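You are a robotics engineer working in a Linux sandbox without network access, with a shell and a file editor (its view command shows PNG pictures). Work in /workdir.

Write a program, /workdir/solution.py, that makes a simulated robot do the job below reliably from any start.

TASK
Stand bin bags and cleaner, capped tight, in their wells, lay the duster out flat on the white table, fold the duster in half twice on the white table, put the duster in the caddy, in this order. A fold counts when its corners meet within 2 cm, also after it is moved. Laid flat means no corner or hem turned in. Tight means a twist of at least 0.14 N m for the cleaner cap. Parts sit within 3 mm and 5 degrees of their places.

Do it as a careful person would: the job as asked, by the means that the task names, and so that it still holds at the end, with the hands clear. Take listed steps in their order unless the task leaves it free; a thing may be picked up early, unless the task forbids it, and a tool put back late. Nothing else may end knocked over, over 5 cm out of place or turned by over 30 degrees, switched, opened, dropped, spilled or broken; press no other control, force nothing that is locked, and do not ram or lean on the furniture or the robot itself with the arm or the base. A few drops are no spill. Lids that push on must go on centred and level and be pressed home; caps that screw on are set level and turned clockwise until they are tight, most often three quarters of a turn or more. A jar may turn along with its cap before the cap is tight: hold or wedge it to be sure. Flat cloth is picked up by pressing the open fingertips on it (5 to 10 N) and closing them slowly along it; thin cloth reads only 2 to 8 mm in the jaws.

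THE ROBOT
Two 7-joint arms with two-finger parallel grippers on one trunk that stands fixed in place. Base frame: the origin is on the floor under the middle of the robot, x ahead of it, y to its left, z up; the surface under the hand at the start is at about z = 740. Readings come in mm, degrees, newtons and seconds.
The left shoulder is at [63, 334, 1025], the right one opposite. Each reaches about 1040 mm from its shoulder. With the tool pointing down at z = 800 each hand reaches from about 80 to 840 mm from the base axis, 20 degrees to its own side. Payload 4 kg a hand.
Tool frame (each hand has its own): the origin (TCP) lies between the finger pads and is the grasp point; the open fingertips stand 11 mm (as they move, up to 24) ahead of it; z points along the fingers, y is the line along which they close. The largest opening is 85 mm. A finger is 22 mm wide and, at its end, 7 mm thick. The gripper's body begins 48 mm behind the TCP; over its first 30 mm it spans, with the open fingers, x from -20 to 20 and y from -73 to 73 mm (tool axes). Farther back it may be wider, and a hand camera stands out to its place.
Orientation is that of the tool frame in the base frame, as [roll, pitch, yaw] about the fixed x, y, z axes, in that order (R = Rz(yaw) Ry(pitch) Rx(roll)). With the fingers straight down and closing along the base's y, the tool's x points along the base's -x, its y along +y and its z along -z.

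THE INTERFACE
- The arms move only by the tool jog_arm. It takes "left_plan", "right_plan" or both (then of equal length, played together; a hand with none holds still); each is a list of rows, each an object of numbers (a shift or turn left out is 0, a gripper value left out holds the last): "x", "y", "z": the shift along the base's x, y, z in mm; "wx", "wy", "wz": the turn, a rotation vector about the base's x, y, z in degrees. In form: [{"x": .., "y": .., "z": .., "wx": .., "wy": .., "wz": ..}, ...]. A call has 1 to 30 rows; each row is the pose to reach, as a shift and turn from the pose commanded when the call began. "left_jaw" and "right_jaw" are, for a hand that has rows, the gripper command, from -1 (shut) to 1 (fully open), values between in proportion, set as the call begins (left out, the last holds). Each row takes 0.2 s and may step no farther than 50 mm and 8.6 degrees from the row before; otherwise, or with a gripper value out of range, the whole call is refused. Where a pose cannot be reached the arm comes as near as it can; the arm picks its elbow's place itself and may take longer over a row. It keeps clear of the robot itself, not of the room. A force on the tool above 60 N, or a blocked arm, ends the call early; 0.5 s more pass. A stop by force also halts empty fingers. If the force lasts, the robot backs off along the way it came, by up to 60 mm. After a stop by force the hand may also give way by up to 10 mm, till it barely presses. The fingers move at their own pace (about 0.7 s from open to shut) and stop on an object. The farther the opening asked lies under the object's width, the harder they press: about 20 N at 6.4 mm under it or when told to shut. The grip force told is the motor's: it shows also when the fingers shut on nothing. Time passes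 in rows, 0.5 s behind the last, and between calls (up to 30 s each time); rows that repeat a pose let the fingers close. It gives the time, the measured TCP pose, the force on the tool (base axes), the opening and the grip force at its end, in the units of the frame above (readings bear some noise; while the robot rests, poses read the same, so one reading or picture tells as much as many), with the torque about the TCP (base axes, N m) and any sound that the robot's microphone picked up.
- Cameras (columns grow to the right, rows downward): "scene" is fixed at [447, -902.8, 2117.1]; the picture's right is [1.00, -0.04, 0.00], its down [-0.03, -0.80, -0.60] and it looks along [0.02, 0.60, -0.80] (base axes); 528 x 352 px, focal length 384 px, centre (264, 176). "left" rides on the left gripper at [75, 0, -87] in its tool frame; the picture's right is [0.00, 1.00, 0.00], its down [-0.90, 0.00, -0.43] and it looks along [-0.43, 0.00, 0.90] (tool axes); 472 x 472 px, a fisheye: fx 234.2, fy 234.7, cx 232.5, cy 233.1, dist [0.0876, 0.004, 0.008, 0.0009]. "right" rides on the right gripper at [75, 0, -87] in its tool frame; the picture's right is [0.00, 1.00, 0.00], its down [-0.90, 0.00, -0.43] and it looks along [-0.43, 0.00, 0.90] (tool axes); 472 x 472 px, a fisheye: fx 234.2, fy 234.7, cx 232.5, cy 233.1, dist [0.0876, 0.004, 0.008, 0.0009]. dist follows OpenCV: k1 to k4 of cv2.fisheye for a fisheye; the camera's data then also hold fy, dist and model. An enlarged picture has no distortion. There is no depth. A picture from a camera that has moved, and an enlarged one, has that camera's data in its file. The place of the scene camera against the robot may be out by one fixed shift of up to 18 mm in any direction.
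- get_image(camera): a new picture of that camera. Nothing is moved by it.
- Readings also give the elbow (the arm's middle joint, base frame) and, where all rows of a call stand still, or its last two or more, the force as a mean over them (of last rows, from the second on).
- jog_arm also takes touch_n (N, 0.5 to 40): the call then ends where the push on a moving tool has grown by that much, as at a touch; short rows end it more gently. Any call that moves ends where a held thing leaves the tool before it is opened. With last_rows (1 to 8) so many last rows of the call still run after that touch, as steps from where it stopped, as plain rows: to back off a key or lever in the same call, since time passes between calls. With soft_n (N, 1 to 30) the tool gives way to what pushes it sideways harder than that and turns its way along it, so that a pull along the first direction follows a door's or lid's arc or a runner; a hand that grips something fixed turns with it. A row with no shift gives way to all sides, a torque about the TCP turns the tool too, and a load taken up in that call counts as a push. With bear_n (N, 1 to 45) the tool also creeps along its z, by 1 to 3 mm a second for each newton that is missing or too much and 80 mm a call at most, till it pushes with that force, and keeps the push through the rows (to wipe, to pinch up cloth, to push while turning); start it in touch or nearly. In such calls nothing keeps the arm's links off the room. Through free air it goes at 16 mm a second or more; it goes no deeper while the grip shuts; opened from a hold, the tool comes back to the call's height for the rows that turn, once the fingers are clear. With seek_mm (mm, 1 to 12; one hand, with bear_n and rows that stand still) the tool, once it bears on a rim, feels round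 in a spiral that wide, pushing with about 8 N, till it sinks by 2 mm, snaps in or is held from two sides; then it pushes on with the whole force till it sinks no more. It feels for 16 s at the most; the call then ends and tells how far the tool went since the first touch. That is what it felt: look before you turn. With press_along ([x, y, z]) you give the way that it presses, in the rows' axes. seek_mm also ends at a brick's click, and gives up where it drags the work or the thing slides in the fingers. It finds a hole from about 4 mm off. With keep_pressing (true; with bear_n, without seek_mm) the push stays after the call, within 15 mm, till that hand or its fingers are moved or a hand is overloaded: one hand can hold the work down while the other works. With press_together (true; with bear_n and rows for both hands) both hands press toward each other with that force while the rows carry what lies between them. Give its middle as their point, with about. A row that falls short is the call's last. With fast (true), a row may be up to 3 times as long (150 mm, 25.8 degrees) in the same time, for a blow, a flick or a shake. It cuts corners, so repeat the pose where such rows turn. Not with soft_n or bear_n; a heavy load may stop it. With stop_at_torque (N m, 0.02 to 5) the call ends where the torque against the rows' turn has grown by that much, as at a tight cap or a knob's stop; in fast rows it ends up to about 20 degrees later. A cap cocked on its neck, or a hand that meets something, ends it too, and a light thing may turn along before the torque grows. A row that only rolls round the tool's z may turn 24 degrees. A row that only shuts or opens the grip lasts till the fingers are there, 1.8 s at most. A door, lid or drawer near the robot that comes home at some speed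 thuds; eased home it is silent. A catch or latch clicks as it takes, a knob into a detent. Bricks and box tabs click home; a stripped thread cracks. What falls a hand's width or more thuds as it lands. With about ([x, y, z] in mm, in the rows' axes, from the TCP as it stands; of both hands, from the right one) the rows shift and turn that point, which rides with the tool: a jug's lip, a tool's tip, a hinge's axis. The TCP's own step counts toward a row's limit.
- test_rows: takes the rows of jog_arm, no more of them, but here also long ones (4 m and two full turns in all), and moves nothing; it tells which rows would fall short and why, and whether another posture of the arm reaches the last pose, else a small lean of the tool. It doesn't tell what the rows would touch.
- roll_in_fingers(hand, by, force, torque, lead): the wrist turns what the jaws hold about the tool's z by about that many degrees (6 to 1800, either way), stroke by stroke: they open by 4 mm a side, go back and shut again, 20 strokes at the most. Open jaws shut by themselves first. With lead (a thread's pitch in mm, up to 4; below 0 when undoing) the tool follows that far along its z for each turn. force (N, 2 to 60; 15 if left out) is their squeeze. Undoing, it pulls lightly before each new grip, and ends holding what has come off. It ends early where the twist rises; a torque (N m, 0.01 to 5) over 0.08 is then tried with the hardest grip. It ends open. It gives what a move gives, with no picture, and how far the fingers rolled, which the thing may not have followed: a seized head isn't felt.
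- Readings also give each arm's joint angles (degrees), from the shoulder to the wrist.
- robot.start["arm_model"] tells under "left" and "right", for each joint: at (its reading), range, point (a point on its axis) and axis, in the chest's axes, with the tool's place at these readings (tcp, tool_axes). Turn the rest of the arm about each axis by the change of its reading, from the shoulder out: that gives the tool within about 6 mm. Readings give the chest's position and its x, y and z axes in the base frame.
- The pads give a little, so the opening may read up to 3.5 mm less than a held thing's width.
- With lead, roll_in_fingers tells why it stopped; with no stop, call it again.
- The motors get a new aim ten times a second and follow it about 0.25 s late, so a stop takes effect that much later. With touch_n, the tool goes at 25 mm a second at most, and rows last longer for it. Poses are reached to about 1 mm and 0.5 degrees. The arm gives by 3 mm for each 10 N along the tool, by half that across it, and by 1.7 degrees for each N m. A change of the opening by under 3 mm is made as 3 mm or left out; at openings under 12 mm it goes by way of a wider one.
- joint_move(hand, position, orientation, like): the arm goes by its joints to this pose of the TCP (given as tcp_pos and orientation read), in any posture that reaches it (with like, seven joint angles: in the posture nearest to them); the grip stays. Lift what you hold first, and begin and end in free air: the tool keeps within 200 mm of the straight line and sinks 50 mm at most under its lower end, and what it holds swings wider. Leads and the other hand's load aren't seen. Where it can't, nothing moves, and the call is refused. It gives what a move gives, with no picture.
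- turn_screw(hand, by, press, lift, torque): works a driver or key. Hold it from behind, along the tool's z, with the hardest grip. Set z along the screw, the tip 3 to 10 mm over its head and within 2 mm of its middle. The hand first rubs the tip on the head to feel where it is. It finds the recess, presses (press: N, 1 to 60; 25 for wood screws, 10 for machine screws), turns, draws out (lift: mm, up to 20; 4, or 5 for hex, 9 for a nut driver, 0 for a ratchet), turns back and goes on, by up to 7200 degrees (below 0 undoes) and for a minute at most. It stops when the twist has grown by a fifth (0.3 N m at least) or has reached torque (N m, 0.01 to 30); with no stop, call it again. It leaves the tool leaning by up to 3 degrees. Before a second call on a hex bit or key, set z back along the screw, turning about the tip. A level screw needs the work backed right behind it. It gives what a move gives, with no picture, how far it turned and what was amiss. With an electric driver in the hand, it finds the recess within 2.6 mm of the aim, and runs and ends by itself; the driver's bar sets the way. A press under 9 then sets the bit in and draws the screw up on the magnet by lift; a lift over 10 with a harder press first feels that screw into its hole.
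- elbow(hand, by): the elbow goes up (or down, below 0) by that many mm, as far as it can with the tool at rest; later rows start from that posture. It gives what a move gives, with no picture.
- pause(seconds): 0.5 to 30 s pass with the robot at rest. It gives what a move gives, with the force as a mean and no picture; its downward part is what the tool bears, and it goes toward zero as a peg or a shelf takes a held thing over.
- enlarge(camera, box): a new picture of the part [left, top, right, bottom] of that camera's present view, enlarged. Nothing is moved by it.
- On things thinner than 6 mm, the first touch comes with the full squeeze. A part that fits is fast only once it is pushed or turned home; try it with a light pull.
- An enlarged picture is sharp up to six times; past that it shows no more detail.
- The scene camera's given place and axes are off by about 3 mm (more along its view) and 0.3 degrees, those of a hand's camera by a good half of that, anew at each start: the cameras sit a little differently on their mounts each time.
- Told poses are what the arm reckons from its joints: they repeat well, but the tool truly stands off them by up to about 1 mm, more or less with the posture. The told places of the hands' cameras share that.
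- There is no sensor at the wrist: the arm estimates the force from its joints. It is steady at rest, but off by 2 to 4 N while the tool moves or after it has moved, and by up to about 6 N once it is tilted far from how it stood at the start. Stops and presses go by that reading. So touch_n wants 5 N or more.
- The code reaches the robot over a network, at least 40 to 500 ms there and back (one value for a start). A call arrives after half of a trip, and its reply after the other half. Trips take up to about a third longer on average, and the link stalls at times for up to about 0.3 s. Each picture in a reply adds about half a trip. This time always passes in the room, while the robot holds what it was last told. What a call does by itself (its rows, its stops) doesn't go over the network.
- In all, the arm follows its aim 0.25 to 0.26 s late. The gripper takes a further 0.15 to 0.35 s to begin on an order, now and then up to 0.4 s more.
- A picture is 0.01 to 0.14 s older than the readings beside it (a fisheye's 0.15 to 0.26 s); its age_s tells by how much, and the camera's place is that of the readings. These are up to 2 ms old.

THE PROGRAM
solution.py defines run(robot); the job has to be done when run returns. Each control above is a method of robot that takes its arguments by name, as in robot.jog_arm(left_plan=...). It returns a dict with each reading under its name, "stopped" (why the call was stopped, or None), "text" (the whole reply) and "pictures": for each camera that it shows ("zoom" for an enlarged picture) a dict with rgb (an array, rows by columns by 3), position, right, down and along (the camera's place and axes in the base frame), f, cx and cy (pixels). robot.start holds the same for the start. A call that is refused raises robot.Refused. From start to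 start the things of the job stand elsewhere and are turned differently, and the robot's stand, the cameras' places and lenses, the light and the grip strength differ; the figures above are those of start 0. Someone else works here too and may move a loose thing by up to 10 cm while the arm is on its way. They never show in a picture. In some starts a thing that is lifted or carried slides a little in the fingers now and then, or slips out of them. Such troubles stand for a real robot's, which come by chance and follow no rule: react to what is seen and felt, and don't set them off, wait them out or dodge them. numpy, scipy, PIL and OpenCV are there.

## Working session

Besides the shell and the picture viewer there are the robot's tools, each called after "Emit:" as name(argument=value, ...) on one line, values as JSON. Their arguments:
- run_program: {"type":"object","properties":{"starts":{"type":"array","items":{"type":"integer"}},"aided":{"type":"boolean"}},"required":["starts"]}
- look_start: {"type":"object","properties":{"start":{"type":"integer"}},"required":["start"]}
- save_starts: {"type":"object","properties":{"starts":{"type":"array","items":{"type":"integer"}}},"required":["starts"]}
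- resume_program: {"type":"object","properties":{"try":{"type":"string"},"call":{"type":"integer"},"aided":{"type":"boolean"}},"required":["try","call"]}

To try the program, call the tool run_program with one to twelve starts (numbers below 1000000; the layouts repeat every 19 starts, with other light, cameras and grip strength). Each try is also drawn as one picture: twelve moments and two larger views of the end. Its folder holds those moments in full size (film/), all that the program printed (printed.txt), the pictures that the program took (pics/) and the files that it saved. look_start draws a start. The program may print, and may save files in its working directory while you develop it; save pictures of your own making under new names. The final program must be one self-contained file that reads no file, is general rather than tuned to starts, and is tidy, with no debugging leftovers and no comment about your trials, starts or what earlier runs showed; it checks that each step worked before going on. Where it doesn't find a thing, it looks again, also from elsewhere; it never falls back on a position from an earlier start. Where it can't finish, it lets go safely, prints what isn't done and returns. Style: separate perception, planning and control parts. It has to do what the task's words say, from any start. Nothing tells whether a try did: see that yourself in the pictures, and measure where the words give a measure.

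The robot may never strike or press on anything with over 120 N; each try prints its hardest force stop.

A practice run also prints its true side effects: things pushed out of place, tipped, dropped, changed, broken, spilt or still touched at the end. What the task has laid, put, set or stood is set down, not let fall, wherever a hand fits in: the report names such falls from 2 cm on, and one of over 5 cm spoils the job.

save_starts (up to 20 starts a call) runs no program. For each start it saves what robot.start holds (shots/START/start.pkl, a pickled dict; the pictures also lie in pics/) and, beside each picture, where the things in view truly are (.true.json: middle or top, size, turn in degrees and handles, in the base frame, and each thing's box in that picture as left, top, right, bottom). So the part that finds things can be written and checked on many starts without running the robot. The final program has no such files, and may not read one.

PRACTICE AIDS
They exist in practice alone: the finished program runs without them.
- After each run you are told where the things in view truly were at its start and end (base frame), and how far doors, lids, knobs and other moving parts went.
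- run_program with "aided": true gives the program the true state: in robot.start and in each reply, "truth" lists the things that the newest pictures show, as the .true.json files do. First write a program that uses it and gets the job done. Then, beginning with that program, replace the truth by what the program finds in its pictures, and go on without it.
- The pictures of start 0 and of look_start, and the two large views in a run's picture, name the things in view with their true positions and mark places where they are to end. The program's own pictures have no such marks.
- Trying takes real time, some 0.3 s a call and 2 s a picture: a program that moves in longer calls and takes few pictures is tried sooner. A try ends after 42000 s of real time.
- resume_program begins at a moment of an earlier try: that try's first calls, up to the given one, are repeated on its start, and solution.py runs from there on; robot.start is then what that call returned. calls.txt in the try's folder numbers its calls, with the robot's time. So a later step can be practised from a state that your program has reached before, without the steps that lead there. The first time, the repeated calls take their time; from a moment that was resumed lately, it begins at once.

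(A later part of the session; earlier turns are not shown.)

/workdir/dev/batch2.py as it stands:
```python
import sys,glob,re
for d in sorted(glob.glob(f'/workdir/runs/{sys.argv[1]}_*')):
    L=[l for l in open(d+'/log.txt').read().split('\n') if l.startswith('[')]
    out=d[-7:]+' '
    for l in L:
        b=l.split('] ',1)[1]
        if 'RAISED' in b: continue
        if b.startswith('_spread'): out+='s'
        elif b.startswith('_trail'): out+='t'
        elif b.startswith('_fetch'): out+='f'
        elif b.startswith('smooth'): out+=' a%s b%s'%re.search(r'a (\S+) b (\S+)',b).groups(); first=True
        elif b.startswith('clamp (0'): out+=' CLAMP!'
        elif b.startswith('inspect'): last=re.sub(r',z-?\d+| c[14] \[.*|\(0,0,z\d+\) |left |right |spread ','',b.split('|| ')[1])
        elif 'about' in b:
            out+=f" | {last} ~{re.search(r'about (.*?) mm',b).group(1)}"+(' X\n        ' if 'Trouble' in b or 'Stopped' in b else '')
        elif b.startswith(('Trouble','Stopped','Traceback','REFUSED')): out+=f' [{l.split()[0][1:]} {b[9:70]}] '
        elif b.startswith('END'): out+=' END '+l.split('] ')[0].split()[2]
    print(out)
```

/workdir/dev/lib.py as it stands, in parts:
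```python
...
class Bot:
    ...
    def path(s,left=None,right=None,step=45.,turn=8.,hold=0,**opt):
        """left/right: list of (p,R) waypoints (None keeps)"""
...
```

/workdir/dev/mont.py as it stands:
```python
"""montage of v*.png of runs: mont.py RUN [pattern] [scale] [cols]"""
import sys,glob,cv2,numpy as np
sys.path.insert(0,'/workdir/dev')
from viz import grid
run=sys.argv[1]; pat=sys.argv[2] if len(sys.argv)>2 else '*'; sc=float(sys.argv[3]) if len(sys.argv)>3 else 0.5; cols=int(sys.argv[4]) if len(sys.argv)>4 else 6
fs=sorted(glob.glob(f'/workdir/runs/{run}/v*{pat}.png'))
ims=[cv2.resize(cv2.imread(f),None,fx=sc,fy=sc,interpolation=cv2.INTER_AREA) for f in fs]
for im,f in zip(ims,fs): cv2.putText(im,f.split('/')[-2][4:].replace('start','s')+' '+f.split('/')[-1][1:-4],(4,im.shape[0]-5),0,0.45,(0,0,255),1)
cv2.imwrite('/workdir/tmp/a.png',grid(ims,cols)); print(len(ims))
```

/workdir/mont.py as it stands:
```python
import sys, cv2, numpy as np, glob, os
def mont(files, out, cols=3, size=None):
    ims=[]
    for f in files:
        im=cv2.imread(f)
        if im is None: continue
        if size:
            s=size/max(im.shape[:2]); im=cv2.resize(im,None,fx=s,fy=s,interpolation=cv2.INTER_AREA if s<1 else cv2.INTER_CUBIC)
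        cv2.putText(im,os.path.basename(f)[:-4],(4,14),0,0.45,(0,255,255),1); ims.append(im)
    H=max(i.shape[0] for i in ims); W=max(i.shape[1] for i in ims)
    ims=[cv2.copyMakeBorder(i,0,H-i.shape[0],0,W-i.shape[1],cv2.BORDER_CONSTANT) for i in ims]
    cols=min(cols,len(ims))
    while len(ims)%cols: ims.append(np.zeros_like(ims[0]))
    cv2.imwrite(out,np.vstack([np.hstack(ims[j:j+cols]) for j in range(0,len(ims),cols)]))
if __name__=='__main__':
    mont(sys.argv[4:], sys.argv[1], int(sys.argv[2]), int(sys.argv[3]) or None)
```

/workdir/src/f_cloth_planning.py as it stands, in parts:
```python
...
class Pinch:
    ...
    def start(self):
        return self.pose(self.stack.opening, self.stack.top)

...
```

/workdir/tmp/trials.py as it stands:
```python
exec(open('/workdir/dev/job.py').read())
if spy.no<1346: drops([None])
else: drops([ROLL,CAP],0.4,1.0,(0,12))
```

View /workdir/runs/097_start201/film.png

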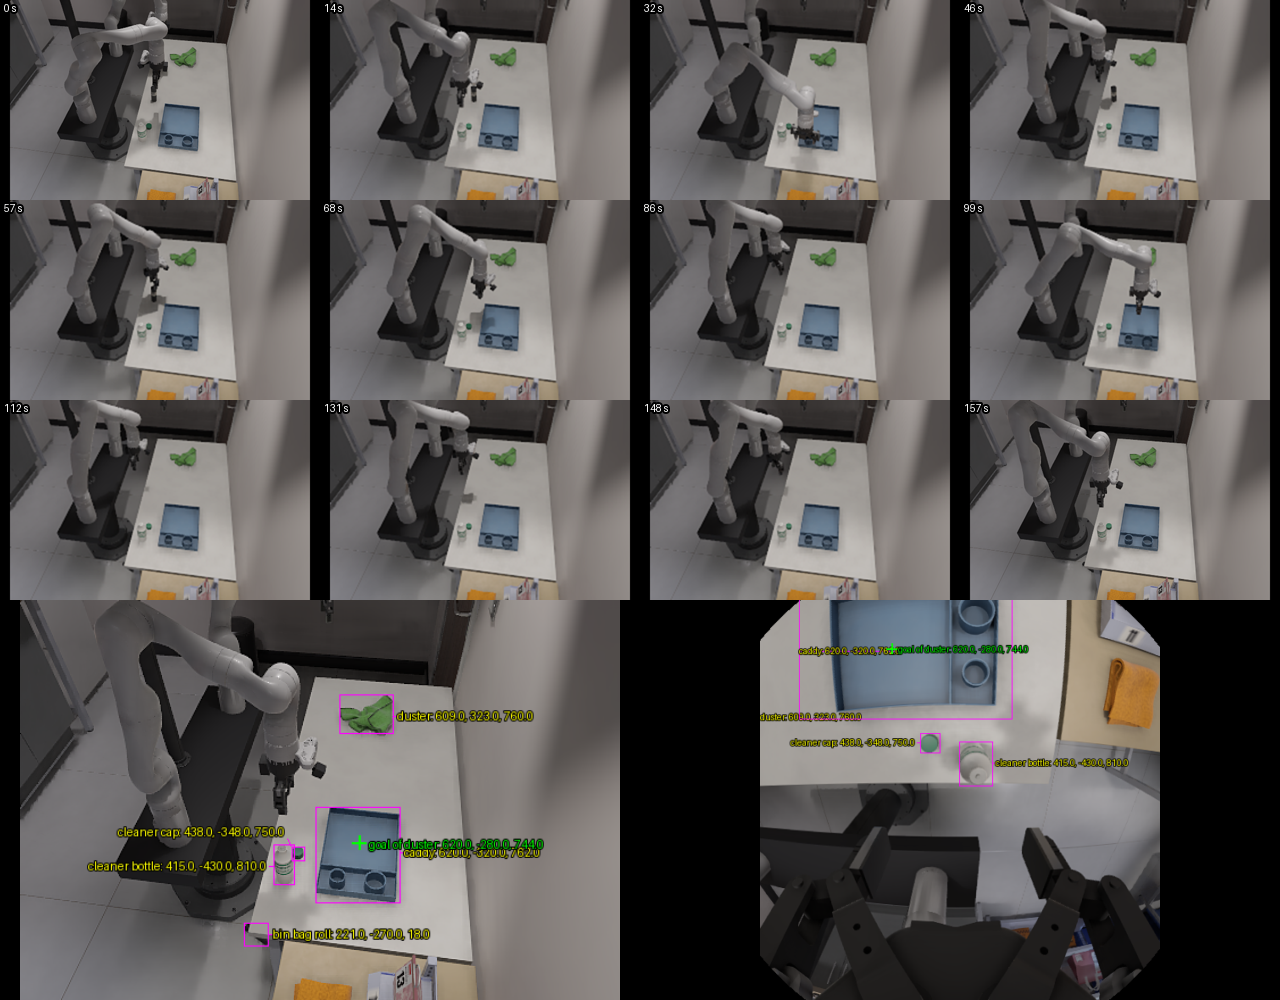

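```bash
cd /workdir && sed -n 28,44p runs/097_start201/calls.txt | cut -c1-250; ls runs/097_start201/pics | grep png | tr '\n' ' '; cat dev/stub.sh; sed -n 1,80p dev/spy.py 2>/dev/null
```

```text
28 49.2 s enlarge
29 52.1 s jog_arm
30 52.2 s enlarge
31 55.0 s jog_arm
32 55.0 s enlarge
33 57.4 s jog_arm
34 58.2 s jog_arm
35 59.0 s jog_arm
36 59.8 s jog_arm
37 62.7 s jog_arm
38 64.5 s jog_arm
39 66.8 s jog_arm
40 68.2 s jog_arm
41 69.4 s jog_arm
42 73.0 s jog_arm
43 73.1 s enlarge
44 73.3 s enlarge
000_left.png 000_right.png 000_scene.png 006_left.png 010_right.png 011_zoom.png 013_zoom.png 016_zoom.png 018_zoom.png 019_zoom.png 022_zoom.png 023_zoom.png 025_zoom.png 026_zoom.png 028_zoom.png 029_zoom.png 032_zoom.png 034_zoom.png 037_zoom.png 039_zoom.png 053_zoom.png 054_zoom.png 057_zoom.png 058_zoom.png 060_zoom.png 061_zoom.png 064_zoom.png 065_zoom.png 067_zoom.png 070_zoom.png 073_zoom.png 074_zoom.png 076_zoom.png 077_zoom.png 080_zoom.png 081_zoom.png 083_zoom.png 084_zoom.png 087_zoom.png 089_zoom.png 091_zoom.png 094_zoom.png 097_zoom.png 099_zoom.png 100_zoom.png 102_zoom.png 103_zoom.png 106_zoom.png 107_zoom.png 109_zoom.png 110_zoom.png 113_zoom.png 115_zoom.png 117_zoom.png 120_zoom.png cd /workdir; printf "import sys; sys.path.insert(0,'/workdir/dev')\nfrom exp6 import run\n" > solution.py
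```

```bash
cd /workdir && cat > solution.py <<'EOF'
def run(robot):
    def show(r):
        t=[x for x in r.get('truth',[]) if 'roll' in str(x.get('name'))] if isinstance(r.get('truth'),list) else r.get('truth')
        print(r.get('t'), r.get('right_tcp_pos'), str(t)[:400])
    print(robot.start['text'][:900]); show(robot.start)
    for i in range(8): show(robot.get_image(camera='scene'))
EOF
```

```text
(no output)
```

Emit:
resume_program(try="097_start201", call=39, aided=true)

```text
start 201: the program ran to its end; ended at 68 s after 8 calls; force stops 0; side effects: bag roll on the floor; picture: runs/098_start201/film.png
truly, at the start (base frame, mm): cleaner bottle middle [415.0, -430.0, 810.0], turned -95.0 degrees; bin bag roll middle [433.0, -127.0, 800.0], turned -112.0 degrees; cleaner cap middle [438.0, -348.0, 750.0], turned -4.0 degrees; duster middle [609.0, 323.0, 760.0], its own corners [[480.0, 370.0, 750.0], [571.0, 235.0, 746.0], [595.0, 259.0, 793.0], [688.0, 455.0, 743.0]], 34% lying open; white table top [640.0, -10.0, 740.0], turned -90.0 degrees; caddy top [620.0, -280.0, 744.0], turned -90.0 degrees; caddy middle [620.0, -320.0, 762.0], turned -90.0 degrees
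truly, at the end (base frame, mm): cleaner bottle middle [415.0, -430.0, 810.0], turned -95.0 degrees; bin bag roll middle [255.0, -271.0, 145.0], turned 86.0 degrees; cleaner cap middle [438.0, -348.0, 750.0], turned -4.0 degrees; duster middle [609.0, 323.0, 760.0], its own corners [[480.0, 370.0, 750.0], [571.0, 235.0, 746.0], [595.0, 259.0, 793.0], [688.0, 455.0, 743.0]], 34% lying open; white table top [640.0, -10.0, 740.0], turned -90.0 degrees; caddy top [620.0, -280.0, 744.0], turned -90.0 degrees; caddy middle [620.0, -320.0, 762.0], turned -90.0 degrees
t: 66.8
left_tcp_pos: [400.9, 538.9, 1050.4]
left_orientation: [179.8, 0.1, 19.7]
left_wrist_force: [-1.1, -0.4, 0.2]
left_ft_torque: [0.18, -0.18, -0.02]
left_opening: 85.0
left_grip_force: 0.0
left_joint angles: [-36.3, 13.3, -5.7, 90.6, 1.2, 76.3, 10.7]
left_elbow: [133.9, 391.0, 1434.0]
right_tcp_pos: [489.4, -227.4, 903.1]
right_orientation: [180.0, 0.1, -22.6]
right_wrist_force: [-0.5, -0.2, 0.5]
right_ft_torque: [-0.01, -0.04, -0.1]
right_opening: 0.0
right_grip_force: 34.9
right_joint angles: [7.1, 27.3, -8.8, 99.6, 4.9, 53.5, -40.4]
right_elbow: [251.0, -311.9, 1398.9]
right joints allow a turn about the tool's z of: [200.0, -270.0]
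chest position: [-0.1, 0.0, 1024.8]
chest axes: [[1.0, 0.0, 0.0], [0.0, 1.0, 0.0], [0.0, 0.0, 1.0]]
stopped in row 9 (right hand): the held thing left the tool; the commanded pose is now the measured one
66.8 [489.4, -227.4, 903.1] [{'name': 'bin bag roll', 'centre': [497.0, -189.0, 784.0], 'size': [36.0, 36.0, 120.0], 'yaw': -137.0, 'tilt': 62, 'foot_top_z': [735.0, 834.0]}]
None None [{'name': 'bin bag roll', 'centre': [481.0, -194.0, 776.0], 'size': [36.0, 36.0, 120.0], 'yaw': -141.0, 'tilt': 71, 'foot_top_z': [734.0, 818.0]}]
None None [{'name': 'bin bag roll', 'centre': [447.0, -211.0, 758.0], 'size': [36.0, 36.0, 120.0], 'yaw': -153.0, 'tilt': 90, 'foot_top_z': [733.0, 784.0]}]
None None [{'name': 'bin bag roll', 'centre': [417.0, -226.0, 758.0], 'size': [36.0, 36.0, 120.0], 'yaw': 26.0, 'tilt': 90, 'foot_top_z': [734.0, 782.0]}]
None None [{'name': 'bin bag roll', 'centre': [393.0, -238.0, 758.0], 'size': [36.0, 36.0, 120.0], 'yaw': 26.0, 'tilt': 90, 'foot_top_z': [733.0, 783.0]}]
None None [{'name': 'bin bag roll', 'centre': [369.0, -250.0, 758.0], 'size': [36.0, 36.0, 120.0], 'yaw': -154.0, 'tilt': 90, 'foot_top_z': [733.0, 783.0]}]
None None [{'name': 'bin bag roll', 'centre': [348.0, -260.0, 758.0], 'size': [36.0, 36.0, 120.0], 'yaw': -153.0, 'tilt': 89, 'foot_top_z': [731.0, 784.0]}]
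None None [{'name': 'bin bag roll', 'centre': [315.0, -265.0, 702.0], 'size': [36.0, 36.0, 120.0], 'yaw': -22.0, 'tilt': 50, 'foot_top_z': [644.0, 760.0]}]
None None [{'name': 'bin bag roll', 'centre': [279.0, -269.0, 441.0], 'size': [36.0, 36.0, 120.0], 'yaw': 47.0, 'tilt': 27, 'foot_top_z': [377.0, 506.0]}]
```

```bash
cd /workdir && sh dev/stub.sh && cat dev/exp6.py | head -120; cat dev/viz.py | head -40; for s in 200 204 206; do ls runs/097_start$s/pics/*.png | sed 's/.*\///' | sort -n | tail -24 | tr '\n' ' '; echo; done; python3 -c "import mujoco" 2>&1 | tail -1
```

```text
from devrig import *
S=load_src(); globals().update({k:v for k,v in S.__dict__.items() if not k.startswith('__')})
TRIALS=open('/workdir/tmp/trials.py').read()
def camd(c):
    return dict(rgb=np.clip(c.rgb,0,255).astype(np.uint8),position=c.position,right=c.axes[0],down=c.axes[1],along=c.axes[2],f=c.focal[0],fy=c.focal[1],cx=c.centre[0],cy=c.centre[1],dist=c.dist,model='fisheye' if c.dist is not None else 'pin')
def order(C):
    m=C[:,:2].mean(0); a=[wrap(heading(c[:2]-m)) for c in C]
    return [int(np.argmin([abs(wrap(x-t)) for x in a])) for t in (135,-135,-45,45)]  # near-left, near-right, far-right, far-left
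def run(robot):
    spy=Spy(robot); S.print=spy.say
    def truth():
        d=spy.thing('duster'); return np.array(d['own_corners']) if d else np.zeros((4,3))
    def spread(C): return round(max(norm(a[:2]-b[:2]) for a in C for b in C))
    init=S.ClothView.__init__
    def spied(self,cameras,centre,half,z,step):
        init(self,cameras,centre,half,z,step); self.args=(cameras,centre,half,z,step)
    S.ClothView.__init__=spied
    def save(name,v,corners=True):
        c,*r=v.args; spy.keep(name,([camd(x) for x in c],*r))
        im=draw(v,v.corners if corners else (),truth() if spy.thing('duster') else (),gain=1.2); cv2.putText(im,f'{spy.no} c{spy.n} {name}',(4,14),0,0.5,(0,255,255),1); spy.show(name,im)
    def trace(cls,name,show=None):
        f=getattr(cls,name)
        def g(self,*a,**k):
            try: r=f(self,*a,**k)
            except S.Trouble as e:
                spy.say(name,'RAISED',e); raise
            spy.say(name,show(a,r) if show else spy.duster()); return r
        setattr(cls,name,g)
    try:
        exec(TRIALS,{**globals(),**locals()})
    except Exception: spy.say(traceback.format_exc())
import json, glob, os, sys, cv2, numpy as np
def load_src(parts=None):
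    import types
    m=types.ModuleType('sol'); sys.modules['sol']=m
    for f in sorted(glob.glob('/workdir/src/*.py')):
        exec(compile(open(f).read(),f,'exec'),m.__dict__)
    return m
def load_pic(S,f,gains=None):
    d=json.load(open(f[:-4]+'.json')); d['rgb']=cv2.imread(f)[...,::-1].copy(); d['rgb']=d['rgb']*(gains if gains is not None else 1); return S.Camera(d)
def draw(v,corners=(),truth=(),gain=1.4,scale=1):
    im=np.clip(v.rgb[...,::-1]*gain,0,255).astype(np.uint8).copy()
    if scale!=1: im=cv2.resize(im,None,fx=scale,fy=scale,interpolation=cv2.INTER_CUBIC)
    px=lambda p: tuple(int(round(a)) for a in (v.cell(np.array(p)[:2])[::-1]+0.5)*scale-0.5)
    for i,t in enumerate(truth):
        t=v.camera.slide(np.array(t,float),v.z); cv2.circle(im,px(t),7,(255,255,0),1); cv2.putText(im,str(i),px(t+[-6,6,0]),0,0.4,(255,255,0),1)
    for c in corners:
        for h in c.hems: cv2.line(im,px(c.tip),px(c.tip[:2]+18*np.array([np.cos(np.radians(h)),np.sin(np.radians(h))])),(0,0,255),1)
        cv2.putText(im,f'{c.score:.2f}',px(c.tip[:2]+[14,4]),0,0.4,(0,255,255),1)
    return im
def grid(ims,cols):
    H=max(i.shape[0] for i in ims); W=max(i.shape[1] for i in ims)
    ims=[cv2.copyMakeBorder(i if i.ndim==3 else cv2.cvtColor(i,cv2.COLOR_GRAY2BGR),0,H-i.shape[0],0,W-i.shape[1],cv2.BORDER_CONSTANT) for i in ims]
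    cols=min(cols,len(ims))
    while len(ims)%cols: ims.append(np.zeros_like(ims[0]))
    return np.vstack([np.hstack(ims[j:j+cols]) for j in range(0,len(ims),cols)])
2167_zoom.png 2168_zoom.png 2191_right.png 2192_zoom.png 2193_zoom.png 2206_left.png 2207_zoom.png 2208_zoom.png 2220_left.png 2221_zoom.png 2232_left.png 2233_zoom.png 2235_right.png 2236_zoom.png 2248_left.png 2249_zoom.png 2264_right.png 2265_zoom.png 2267_zoom.png 2269_right.png 2270_zoom.png 2272_zoom.png 2274_right.png 2275_zoom.png 
1334_zoom.png 1335_zoom.png 1359_right.png 1360_zoom.png 1361_zoom.png 1374_left.png 1375_zoom.png 1376_zoom.png 1389_left.png 1390_zoom.png 1400_left.png 1401_zoom.png 1403_right.png 1404_zoom.png 1417_left.png 1418_zoom.png 1433_right.png 1434_zoom.png 1436_zoom.png 1438_right.png 1439_zoom.png 1441_zoom.png 1443_right.png 1444_zoom.png 
1300_zoom.png 1301_zoom.png 1325_right.png 1326_zoom.png 1327_zoom.png 1340_left.png 1341_zoom.png 1342_zoom.png 1354_left.png 1355_zoom.png 1365_left.png 1366_zoom.png 1368_right.png 1369_zoom.png 1382_left.png 1383_zoom.png 1398_right.png 1399_zoom.png 1401_zoom.png 1403_right.png 1404_zoom.png 1406_zoom.png 1408_right.png 1409_zoom.png 
```

```bash
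cd /workdir && sed -i '/c.score/d' dev/viz.py && R=runs/097_start && python3 mont.py tmp/m.png 3 430 ${R}200/pics/2221_zoom.png ${R}200/pics/2249_zoom.png ${R}200/pics/2265_zoom.png ${R}204/pics/1390_zoom.png ${R}204/pics/1418_zoom.png ${R}204/pics/1434_zoom.png ${R}206/pics/1355_zoom.png ${R}206/pics/1383_zoom.png ${R}206/pics/1399_zoom.png; grep -h "inspect" runs/092_*/log.txt | grep -v "left (" | sed 's/.*|| //' | cut -c1-75 | head -70
```

```text
(0,0,z5) (4,-6,z12) (-2,-14,z13) (3,-4,z23) spread 14 top 35 c1 [579. 374.]
(0,0,z6) (-2,8,z13) (2,18,z14) (-3,6,z24) spread 18 top 34 c1 [449. 498.]
(0,0,z0) (-3,8,z6) (2,17,z11) (-4,5,z21) spread 17 top 31 c1 [376. 497.]
(0,0,z9) (4,10,z17) (11,14,z20) (2,1,z26) spread 18 top 44 c1 [ 605. -173.]
(0,0,z3) (3,-9,z7) (6,-9,z14) (4,-7,z24) spread 11 top 33 c1 [583. 372.]
(0,0,z3) (-2,10,z6) (-6,9,z14) (-2,7,z26) spread 11 top 33 c1 [450. 499.]
(0,0,z-6) (-1,10,z-3) (-7,10,z5) (-6,6,z23) spread 12 top 31 c1 [380. 501.]
(0,0,z7) (-2,12,z9) (-8,10,z18) (-9,1,z26) spread 13 top 45 c1 [ 614. -170.
(0,0,z3) (16,-5,z3) (14,-16,z18) (18,3,z23) spread 21 top 38 c1 [569. 376.]
(0,0,z3) (-16,4,z3) (-12,15,z17) (-14,-3,z22) spread 19 top 37 c1 [463. 505
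(0,0,z0) (-14,4,z-3) (-13,15,z15) (-15,-2,z18) spread 20 top 37 c1 [388. 49
(0,0,z7) (-12,4,z8) (-6,13,z22) (-11,-7,z25) spread 21 top 48 c1 [ 613. -17
(0,0,z3) (10,-3,z8) (5,-13,z17) (7,3,z30) spread 16 top 35 c1 [563. 271.]
(0,0,z3) (-9,2,z8) (-3,14,z16) (-4,-3,z27) spread 17 top 33 c1 [402. 500.]
(0,0,z-4) (-8,3,z-2) (-4,15,z14) (-6,-2,z21) spread 17 top 34 c1 [331. 497.
(0,0,z7) (-8,7,z10) (0,14,z23) (-4,-3,z30) spread 17 top 36 c1 [ 554. -271.
(0,0,z3) (3,-7,z9) (2,-17,z20) (-6,-8,z23) spread 17 top 38 c1 [566. 271.]
(0,0,z3) (-2,7,z8) (-3,15,z21) (5,7,z24) spread 15 top 32 c1 [404. 503.]
(0,0,z-10) (-6,7,z-1) (-9,15,z19) (-2,7,z23) spread 17 top 30 c1 [332. 499.
(0,0,z7) (-4,10,z12) (-3,12,z25) (-1,-2,z28) spread 14 top 39 c1 [ 560. -26
(0,0,z4) (2,-7,z14) (-2,-15,z19) (-1,-4,z34) spread 15 top 34 c1 [567. 275.
(0,0,z3) (-1,8,z13) (1,15,z20) (3,5,z28) spread 15 top 31 c1 [398. 497.]
(0,0,z-4) (-3,8,z6) (0,15,z17) (1,5,z25) spread 15 top 30 c1 [327. 499.]
(0,0,z7) (1,9,z13) (2,11,z23) (-3,-4,z39) spread 16 top 43 c1 [ 560. -266.]
(0,0,z3) (2,-10,z6) (0,-13,z15) (-4,-10,z21) spread 13 top 36 c1 [581. 370.
(0,0,z4) (-2,11,z6) (-2,14,z16) (3,10,z22) spread 14 top 31 c1 [446. 493.]
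(0,0,z-3) (0,11,z0) (-1,15,z13) (2,9,z20) spread 15 top 28 c1 [375. 499.]
(0,0,z8) (-1,12,z14) (2,11,z23) (0,2,z28) spread 12 top 45 c1 [ 607. -168.]
(0,0,z5) (-7,-7,z5) (-7,-15,z17) (-3,-8,z34) spread 17 top 36 c1 [586. 376.
(0,0,z4) (8,9,z4) (8,16,z12) (7,10,z33) spread 18 top 34 c1 [441. 492.]
(0,0,z-2) (8,9,z1) (7,15,z11) (5,8,z32) spread 17 top 32 c1 [372. 497.]
(0,0,z22) (6,7,z25) (13,13,z38) (9,0,z51) spread 18 top 51 c1 [ 603. -168.]
(0,0,z4) (3,-9,z11) (1,-15,z21) (-1,-5,z35) spread 15 top 40 c1 [588. 374.]
(0,0,z3) (-2,9,z9) (1,17,z18) (4,8,z30) spread 17 top 40 c1 [448. 498.]
(0,0,z0) (-2,10,z6) (1,17,z15) (2,8,z28) spread 17 top 42 c1 [374. 497.]
(0,0,z8) (-4,6,z18) (-1,8,z30) (0,-4,z38) spread 12 top 40 c1 [ 608. -165.]
(0,0,z3) (8,-2,z9) (8,-11,z18) (10,11,z21) spread 22 top 37 c1 [561. 272.]
(0,0,z3) (-8,1,z10) (-7,10,z18) (-6,-11,z22) spread 21 top 35 c1 [325. 506.
(0,0,z-9) (-13,1,z4) (-12,11,z13) (-12,-9,z15) spread 20 top 35 c1 [234. 50
(0,0,z22) (-14,3,z29) (-12,9,z39) (-16,-11,z36) spread 20 top 49 c1 [ 465. 
(0,0,z5) (4,-7,z11) (3,-9,z16) (2,-7,z22) spread 9 top 36 c1 [564. 273.]
(0,0,z6) (-5,9,z13) (-4,9,z18) (1,8,z24) spread 10 top 31 c1 [317. 496.]
(0,0,z-2) (-4,10,z6) (-4,11,z12) (0,8,z19) spread 12 top 29 c1 [224. 501.]
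(0,0,z8) (-8,7,z15) (-6,5,z21) (-5,0,z26) spread 11 top 42 c1 [ 462. -267.]
(0,0,z4) (6,-5,z9) (3,-7,z15) (7,6,z21) spread 14 top 36 c1 [567. 272.]
(0,0,z4) (-5,5,z10) (-2,8,z15) (-5,-4,z21) spread 12 top 34 c1 [324. 505.]
(0,0,z-3) (-5,7,z2) (-2,9,z10) (-6,-3,z15) spread 13 top 33 c1 [228. 505.]
(0,0,z9) (-6,9,z14) (-3,8,z23) (-11,-5,z26) spread 15 top 48 c1 [ 469. -265
(0,0,z3) (-2,-7,z8) (-2,-14,z14) (-1,-9,z36) spread 14 top 37 c1 [568. 376.
(0,0,z3) (4,8,z6) (2,15,z12) (5,9,z38) spread 15 top 38 c1 [319. 496.]
(0,0,z-11) (4,8,z-6) (0,14,z1) (-2,8,z28) spread 14 top 34 c1 [169. 496.]
(0,0,z7) (6,10,z11) (5,14,z21) (-1,3,z36) spread 15 top 43 c1 [ 404. -168.]
(0,0,z3) (0,-14,z8) (0,-8,z15) (-2,-9,z20) spread 14 top 34 c1 [566. 373.]
(0,0,z3) (0,14,z8) (-1,8,z14) (2,8,z21) spread 14 top 32 c1 [322. 498.]
(0,0,z-17) (-6,16,z-4) (-10,9,z4) (-8,9,z12) spread 17 top 30 c1 [177. 497.
(0,0,z7) (1,15,z12) (-6,1,z17) (-4,-2,z24) spread 18 top 45 c1 [ 411. -163.
(0,0,z3) (4,-8,z11) (-1,-13,z15) (3,1,z27) spread 15 top 32 c1 [569. 374.]
(0,0,z3) (-4,7,z10) (0,12,z14) (0,-1,z26) spread 13 top 30 c1 [325. 502.]
(0,0,z-8) (-5,8,z-3) (-1,12,z3) (-5,-1,z15) spread 14 top 28 c1 [171. 497.]
(0,0,z7) (-2,9,z14) (5,10,z19) (-1,-4,z26) spread 15 top 43 c1 [ 405. -166.
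(0,0,z3) (-5,-7,z5) (-7,-19,z16) (-2,-13,z22) spread 20 top 37 c1 [572. 278
(0,0,z4) (5,7,z5) (7,20,z15) (5,13,z24) spread 21 top 35 c1 [342. 492.]
(0,0,z0) (6,7,z2) (8,20,z14) (5,12,z23) spread 22 top 33 c1 [270. 495.]
(0,0,z7) (7,5,z12) (12,13,z32) (5,3,z35) spread 18 top 40 c1 [ 504. -268.]
(0,0,z3) (-3,-8,z6) (-6,-14,z19) (2,3,z21) spread 19 top 36 c1 [572. 272.]
(0,0,z3) (3,9,z7) (8,16,z18) (2,-1,z22) spread 18 top 37 c1 [345. 501.]
(0,0,z-10) (0,8,z0) (4,14,z17) (-4,-2,z19) spread 18 top 33 c1 [276. 501.]
(0,0,z7) (3,9,z10) (10,14,z21) (-1,-6,z26) spread 23 top 46 c1 [ 508. -267.
(0,0,z3) (-3,-9,z6) (-2,-11,z13) (-2,-12,z20) spread 12 top 33 c1 [573. 273
(0,0,z3) (3,11,z6) (2,12,z13) (3,14,z21) spread 14 top 29 c1 [345. 494.]
```

View /workdir/tmp/m.png

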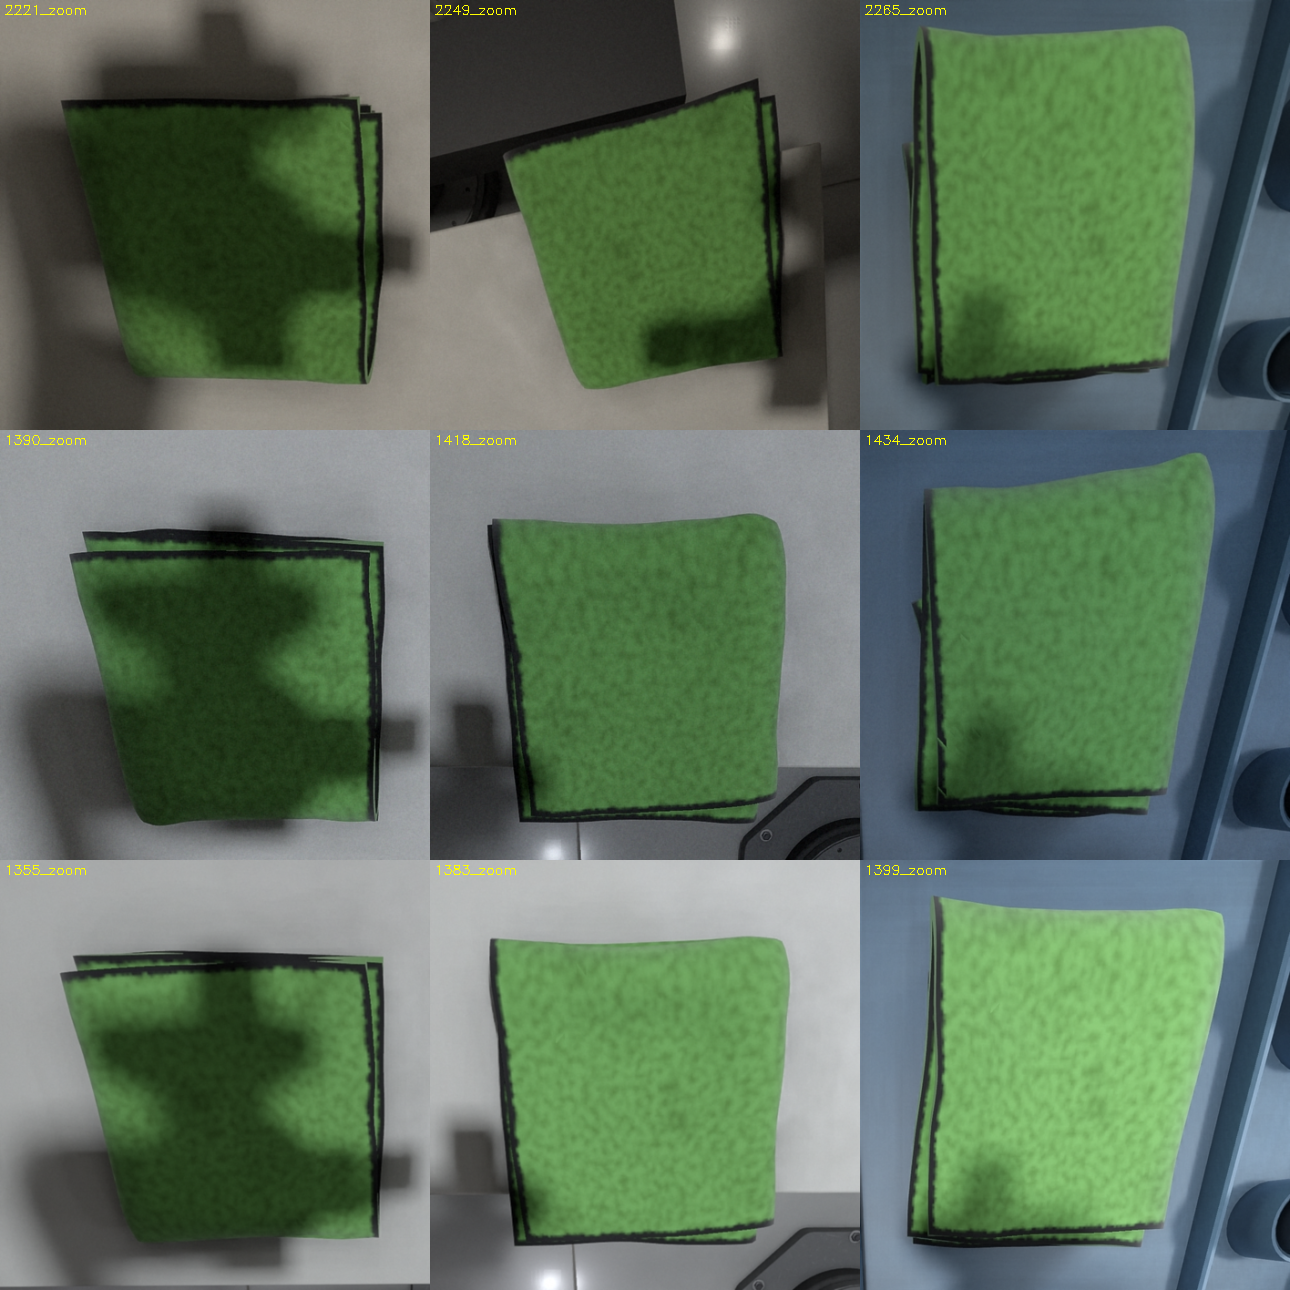

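```bash
cd /workdir && python3 - <<'EOF'
import glob,re,os
rows=[]
for d in sorted(glob.glob('runs/*')):
    n=int(d[5:8])
    if n<80: continue
    f=d+'/log.txt' if os.path.exists(d+'/log.txt') else d+'/printed.txt'
    if not os.path.exists(f): continue
    s=open(f).read()
    if 'DROP' in s: continue
    if 'find the things' not in s and 'RIGID' not in s: continue
    slips=re.findall(r'Trouble: the (bin bag roll|cleaner cap|cleaner bottle|capped cleaner) is not between',s)
    lost=re.findall(r'the ([a-z ]+) was not found on the table',s)
    rows.append((d,slips,lost))
    if slips or lost:
        print(d,slips,lost[:1])
        for l in s.split('\n'):
            if 'left the tool' in l and '|r' in l and int(l.split()[0][1:])<400 and float(re.search(r't=([\d.]+)',l).group(1))<700: print('      ',re.sub(r' f=.*?!!','',l)[:150])
print(len(rows), len({r[0].split('start')[1] for r in rows}))
EOF
```

```text
runs/084_start38 ['capped cleaner'] []
           c167 t=320.6 jog_arm  |r n=22 p=[456.5,14.4,955.6] stopped in row 5 (right hand): the held thing left the tool; the commanded pose is now the meas
runs/084_start54 ['capped cleaner'] []
           c163 t=298.5 jog_arm  |r n=21 p=[511.7,-107.5,955.1] stopped in row 5 (right hand): the held thing left the tool; the commanded pose is now the me
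runs/086_start47 ['bin bag roll'] []
           c39 t=73.6 jog_arm  |r n=20 p=[465.6,-148.3,903.6] stopped in row 5 (right hand): the held thing left the tool; the commanded pose is now the meas
runs/086_start48 ['cleaner bottle'] []
           c62 t=100.6 jog_arm  |r n=18 p=[308.6,-383.6,907.2] stopped in row 6 (right hand): the held thing left the tool; the commanded pose is now the mea
runs/089_start106 [] ['bin bag roll']
runs/089_start111 ['bin bag roll', 'bin bag roll', 'bin bag roll'] []
runs/091_start1121 ['capped cleaner'] []
           c161 t=290.5 jog_arm  |r n=22 p=[499.9,-41.5,955.6] heard: thud | stopped in row 8 (right hand): the held thing left the tool; the commanded pose 
runs/092_start1212 ['bin bag roll'] ['bin bag roll']
           c41 t=77.3 jog_arm  |r n=19 p=[615.8,-306.1,903.2] stopped in row 19 (right hand): the held thing left the tool; the commanded pose is now the mea
runs/093_start1301 ['bin bag roll'] ['bin bag roll']
           c40 t=82.7 jog_arm  |r n=6 p=[515.8,-482.9,897.5] stopped in row 6 (right hand): the held thing left the tool; the commanded pose is now the measu
runs/096_start1322 ['capped cleaner'] []
           c247 t=404.0 jog_arm  |r n=19 p=[570.0,-156.7,955.3] heard: thud | stops so far: 1, the hardest at 60 N | stopped in row 9 (right hand): the held 
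runs/096_start1325 ['cleaner bottle', 'cleaner cap'] []
           c67 t=114.5 jog_arm  |r n=4 p=[444.0,-79.6,960.1] stopped in row 4 (right hand): the held thing left the tool; the commanded pose is now the measu
           c107 t=169.3 jog_arm  |r n=23 p=[432.5,-326.6,813.7] stopped in row 10 (right hand): the held thing left the tool; the commanded pose is now the m
runs/096_start1343 ['cleaner cap', 'capped cleaner'] []
           c155 t=312.1 jog_arm  |r n=17 p=[403.9,-175.3,907.0] stopped in row 14 (right hand): the held thing left the tool; the commanded pose is now the m
           c332 t=669.1 jog_arm  |r n=19 p=[442.2,-185.0,951.7] stopped in row 5 (right hand): the held thing left the tool; the commanded pose is now the me
runs/097_start201 ['bin bag roll'] ['bin bag roll']
runs/097_start206 ['bin bag roll'] []
101 92
```

```bash
cd /workdir && python3 dev/batch2.py 092 | sed 's/[tsf]\{3,\}//' | cut -c1-200
```

```text
art1201  [76 the fingers did not close on the cleaner cap.]  a15 b20 | (-4,-5) (4,-6) ~11 | (4,-6) (-2,-14) (3,-4) 14 top 35 ~13 | (4,10) (11,14) (2,1) 18 top 44 ~18 X
         [621 the duster is not between the fingers.] ttttss a18 b20 | (2,-9) (3,-8) ~13 | (3,-9) (6,-9) (4,-7) 11 top 33 ~15 | (-2,12) (-8,10) (-9,1) 13 top 45 ~13 X
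         a22 b28 | (4,-4) (15,-7) ~6 | (16,-5) (14,-16) (18,3) 21 top 38 ~22 | (-12,4) (-6,13) (-11,-7) 21 top 48 ~23 X
         [1321 since enough. Not done: lay the duster out, fold it twice and]  END r=4421
art1202  a17 b24 | (1,-4) (9,-3) ~5 | (10,-3) (5,-13) (7,3) 16 top 35 ~18 | (-8,7) (0,14) (-4,-3) 17 top 36 ~20 X
         a20 b27 | (11,-7) (3,-6) ~15 | (3,-7) (2,-17) (-6,-8) 17 top 38 ~19 | (-4,10) (-3,12) (-1,-2) 14 top 39 ~15 X
         a15 b21 | (5,-7) (2,-7) ~7 | (2,-7) (-2,-15) (-1,-4) 15 top 34 ~15 | (1,9) (2,11) (-3,-4) 16 top 43 ~20 X
         [1468 since enough. Not done: lay the duster out, fold it twice and]  END r=5019
art1203  [77 the fingers did not close on the cleaner cap.]  a16 b24 | (5,-7) (1,-10) ~11 | (2,-10) (0,-13) (-4,-10) 13 top 36 ~16 | (-1,12) (2,11) (0,2) 12 top 45 ~12 X
         a21 b26 | (0,-10) (-8,-7) ~8 | (-7,-7) (-7,-15) (-3,-8) 17 top 36 ~12 | (6,7) (13,13) (9,0) 18 top 51 ~23 X
         a21 b26 | (8,-8) (3,-10) ~11 | (3,-9) (1,-15) (-1,-5) 15 top 40 ~16 | (-4,6) (-1,8) (0,-4) 12 top 40 ~13 X
         [1322 since enough. Not done: lay the duster out, fold it twice and]  END r=5057
art1204  a24 b20 | (3,-1) (8,-1) ~3 | (8,-2) (8,-11) (10,11) 22 top 37 ~24 | (-14,3) (-12,9) (-16,-11) 20 top 49 ~24 X
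         a19 b25 | (5,-6) (4,-6) ~7 | (4,-7) (3,-9) (2,-7) 9 top 36 ~10 | (-8,7) (-6,5) (-5,0) 11 top 42 ~6 X
         a27 b25 | (-3,-4) (6,-5) ~6 | (6,-5) (3,-7) (7,6) 14 top 36 ~14 | (-6,9) (-3,8) (-11,-5) 15 top 48 ~16 X
         [1331 since enough. Not done: lay the duster out, fold it twice and]  END r=4522
art1205  a26 b21 | (-3,-8) (-3,-7) ~9 | (-2,-7) (-2,-14) (-1,-9) 14 top 37 ~15 | (6,10) (5,14) (-1,3) 15 top 43 ~16 X
         a19 b28 | (4,-12) (0,-14) ~15 | (0,-14) (0,-8) (-2,-9) 14 top 34 ~14 | (1,15) (-6,1) (-4,-2) 18 top 45 ~19 X
         a22 b25 | (4,-9) (3,-9) ~9 | (4,-8) (-1,-13) (3,1) 15 top 32 ~18 | (-2,9) (5,10) (-1,-4) 15 top 43 ~15 X
         [1198 since enough. Not done: lay the duster out, fold it twice and]  END r=4027
art1206  a18 b25 | (-4,-5) (-6,-6) ~6 | (-5,-7) (-7,-19) (-2,-13) 20 top 37 ~14 | (7,5) (12,13) (5,3) 18 top 40 ~17 X
         a19 b24 | (0,-8) (-4,-9) ~9 | (-3,-8) (-6,-14) (2,3) 19 top 36 ~22 | (3,9) (10,14) (-1,-6) 23 top 46 ~23 X
         [871 the duster is not between the fingers.] tsss a20 b21 | (-1,-12) (-5,-7) ~8 | (-3,-9) (-2,-11) (-2,-12) 12 top 33 ~14 | (1,14) (-2,12) (-3,8) 14 top 43 ~13 X
         [1111 since enough. Not done: lay the duster out, fold it twice and]  END r=3678
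art1207  a22 b31 | (6,-7) (3,-9) ~8 | (4,-10) (0,-12) (4,4) 16 top 37 ~21 | (-7,8) (-5,8) (-10,-10) 19 top 43 ~22 X
         a28 b19 | (1,-4) (10,-3) ~6 | (10,-3) (13,-1) (13,4) 14 top 34 ~6 | (-4,8) (-9,2) (-10,-7) 16 top 43 ~15 X
         a16 b22 | (6,-10) (-1,-12) ~14 | (-1,-13) (0,-14) (-8,-12) 14 top 34 ~15 | (8,15) (1,13) (3,6) 17 top 47 ~13 X
         [1316 since enough. Not done: lay the duster out, fold it twice and]  END r=5162
art1208  a18 b25 | (6,-8) (3,-6) ~11 | (3,-9) (2,-11) (0,-9) 11 top 35 ~14 | (-2,14) (-7,9) (-7,3) 14 top 42 ~12 X
         a20 b22 | (4,-9) (2,-8) ~12 | (2,-9) (2,-11) (-1,-9) 11 top 37 ~14 | (-5,12) (-8,11) (-4,6) 14 top 42 ~8 X
         a27 b20 | (-2,-10) (-2,-6) ~6 | (-2,-5) (-6,-11) (3,3) 17 top 37 ~19 | (5,6) (11,10) (1,-7) 20 top 46 ~22 X
         [1342 since enough. Not done: lay the duster out, fold it twice and]  END r=4678
art1209  a20 b24 | (8,-8) (1,-8) ~9 | (1,-9) (-1,-16) (-6,-13) 16 top 33 ~21 | (1,10) (0,16) (-3,5) 16 top 45 ~16 X
         a20 b24 | (6,-8) (4,-6) ~8 | (5,-6) (0,-13) (-2,-3) 13 top 34 ~14 | (0,8) (5,12) (3,-3) 15 top 44 ~17 X
         [1806 the duster did not come to lie flat.]  [1808 since enough. Not done: lay the duster out, fold it twice and]  END r=6071
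art1210  a16 b23 | (4,-1) (8,-1) ~3 | (8,0) (5,-14) (7,0) 15 top 38 ~16 | (-6,1) (1,10) (-3,-5) 16 top 47 ~19 X
         a19 b20 | (3,-7) (0,-5) ~7 | (1,-5) (-3,-11) (-3,-8) 11 top 39 ~14 | (-3,5) (0,7) (-4,-3) 11 top 49 ~14 X
         a17 b18 | (-7,-5) (-3,-4) ~9 | (-1,-3) (-15,-16) (-9,-4) 22 top 41 ~21 | (3,5) (16,14) (9,0) 21 top 51 ~22 X
         [1360 since enough. Not done: lay the duster out, fold it twice and]  END r=4503
art1211  a18 b25 | (-10,-3) (1,-6) ~13 | (2,-6) (-13,-18) (-3,-8) 22 top 36 ~17 | (-1,4) (15,11) (4,-3) 19 top 46 ~15 X
         a18 b26 | (5,-10) (0,-12) ~11 | (1,-11) (-2,-14) (-3,-13) 14 top 29 ~20 | (5,13) (6,12) (5,6) 14 top 45 ~11 X
         [940 the duster is not between the fingers.] tssss a22 b26 | (4,-11) (5,-10) ~10 | (5,-10) (-1,-16) (-1,-9) 16 top 31 ~20 | (-4,10) (3,10) (3,-2) 14 top 40 ~14 X
         [1207 since enough. Not done: lay the duster out, fold it twice and]  END r=4039
art1212  [42 the bin bag roll is not between the fingers.]  [81 the bin bag roll was not found on the table.]  [82 since the bin bag roll was not found on the table. Not done: ]  END r=123
```

```bash
cd /workdir && grep -il "pat\b\|def pat\|PAT" dev/*.py tmp/*.py 2>/dev/null | head; grep -l -w "PAT\|pat\|PRESS\|press" runs/*/log.txt 2>/dev/null | head -20; ls dev; cat dev/devrig.py | head -80
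```

```text
dev/calib.py
dev/devrig.py
dev/head.py
dev/lib.py
dev/mont.py
tmp/an.py
tmp/built_090.py
tmp/cand_097.py
tmp/e.py
tmp/est.py
runs/050_start1/log.txt
runs/051_start1/log.txt
__pycache__
batch.sh
batch2.py
build.sh
calib.py
common.py
devrig.py
dropsum.sh
ed.py
evo.py
exp1.py
exp2.py
exp3.py
exp4.py
exp5.py
exp6.py
flips.py
flips2.py
head.py
job.py
last.sh
lastn.sh
lib.py
mont.py
pinches.py
stub.sh
trays.py
viz.py
"""development only: logging wrapper"""
import os,re,time,pickle,sys,traceback,json
sys.path.insert(0,'/workdir/dev')
from viz import *
class Spy:
    def __init__(s,robot):
        s._r=robot; s.start=robot.start; s.Refused=robot.Refused; s.n=0; s.t0=time.time(); s.truth=robot.start.get('truth',[]); s.f=open('log.txt','w'); s.t=robot.start.get('t',0)
        s.no=int(re.search(r'start(\d+)',os.getcwd()).group(1)); s.pics=[]
    def say(s,*a):
        print(f'[{s.n} t={s.t:.0f} r={time.time()-s.t0:.0f}]',*a,file=s.f,flush=True)
    def thing(s,name,key=None):
        L=[t for t in s.truth if t['name']==name and (key is None or key in t)]; return L[-1] if L else None
    def duster(s):
        d=s.thing('duster'); return (str([[int(a) for a in c] for c in d['own_corners']]).replace(' ','')+f" open={d['lies_open']} top={d['top_z']:.0f}") if d else ''
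    def __getattr__(s,name):
        def call(**k):
            s.n+=1
            try: r=getattr(s._r,name)(**k)
            except s.Refused as e:
                s.say('REFUSED',name,e); raise
            if r.get('truth'):
                new=r['truth']; names={t['name'] for t in new}; s.truth=[t for t in s.truth if t['name'] not in names]+new
            if 't' in r:
                s.t=r['t']; hs=[h for h in ('left','right') if h+'_plan' in k or k.get('hand')==h] or ['left','right']
                o=f"{name} "+' '.join(f'{a}={round(v,2) if isinstance(v,float) else v}' for a,v in k.items() if not a.endswith('_plan') and a not in('position','orientation','like'))
                for h in hs: o+=f" |{h[0]} n={len(k.get(h+'_plan',[]))} p={r[h+'_tcp_pos']} f={r[h+'_wrist_force']} tz={r[h+'_ft_torque'][2]} o={r[h+'_opening']} g={r[h+'_grip_force']} j={[round(a) for a in r[h+'_joint angles']]}".replace(', ',',')
                extra=[l for l in r['text'].split('\n') if not l.startswith(('left_','right_','t:','chest','left joints','right joints'))]
                if extra: o+=' !! '+' | '.join(extra)
                print(f'    c{s.n} t={s.t:.1f}',o,'#',s.duster(),file=s.f,flush=True)
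            for c,p in r.get('pictures',{}).items():
                s.pics.append((s.n,k.get('camera'),[float(a) for a in p['position']],float(p['f']),float(p['cx']),s.truth))
            return r
        return call
    def keep(s,name,obj):
        pickle.dump(dict(obj=obj,truth=s.truth,call=s.n),open(f'k{s.n:03d}_{name}.pkl','wb'))
    def show(s,name,im): cv2.imwrite(f'v{s.n:03d}_{name}.png',im)
```

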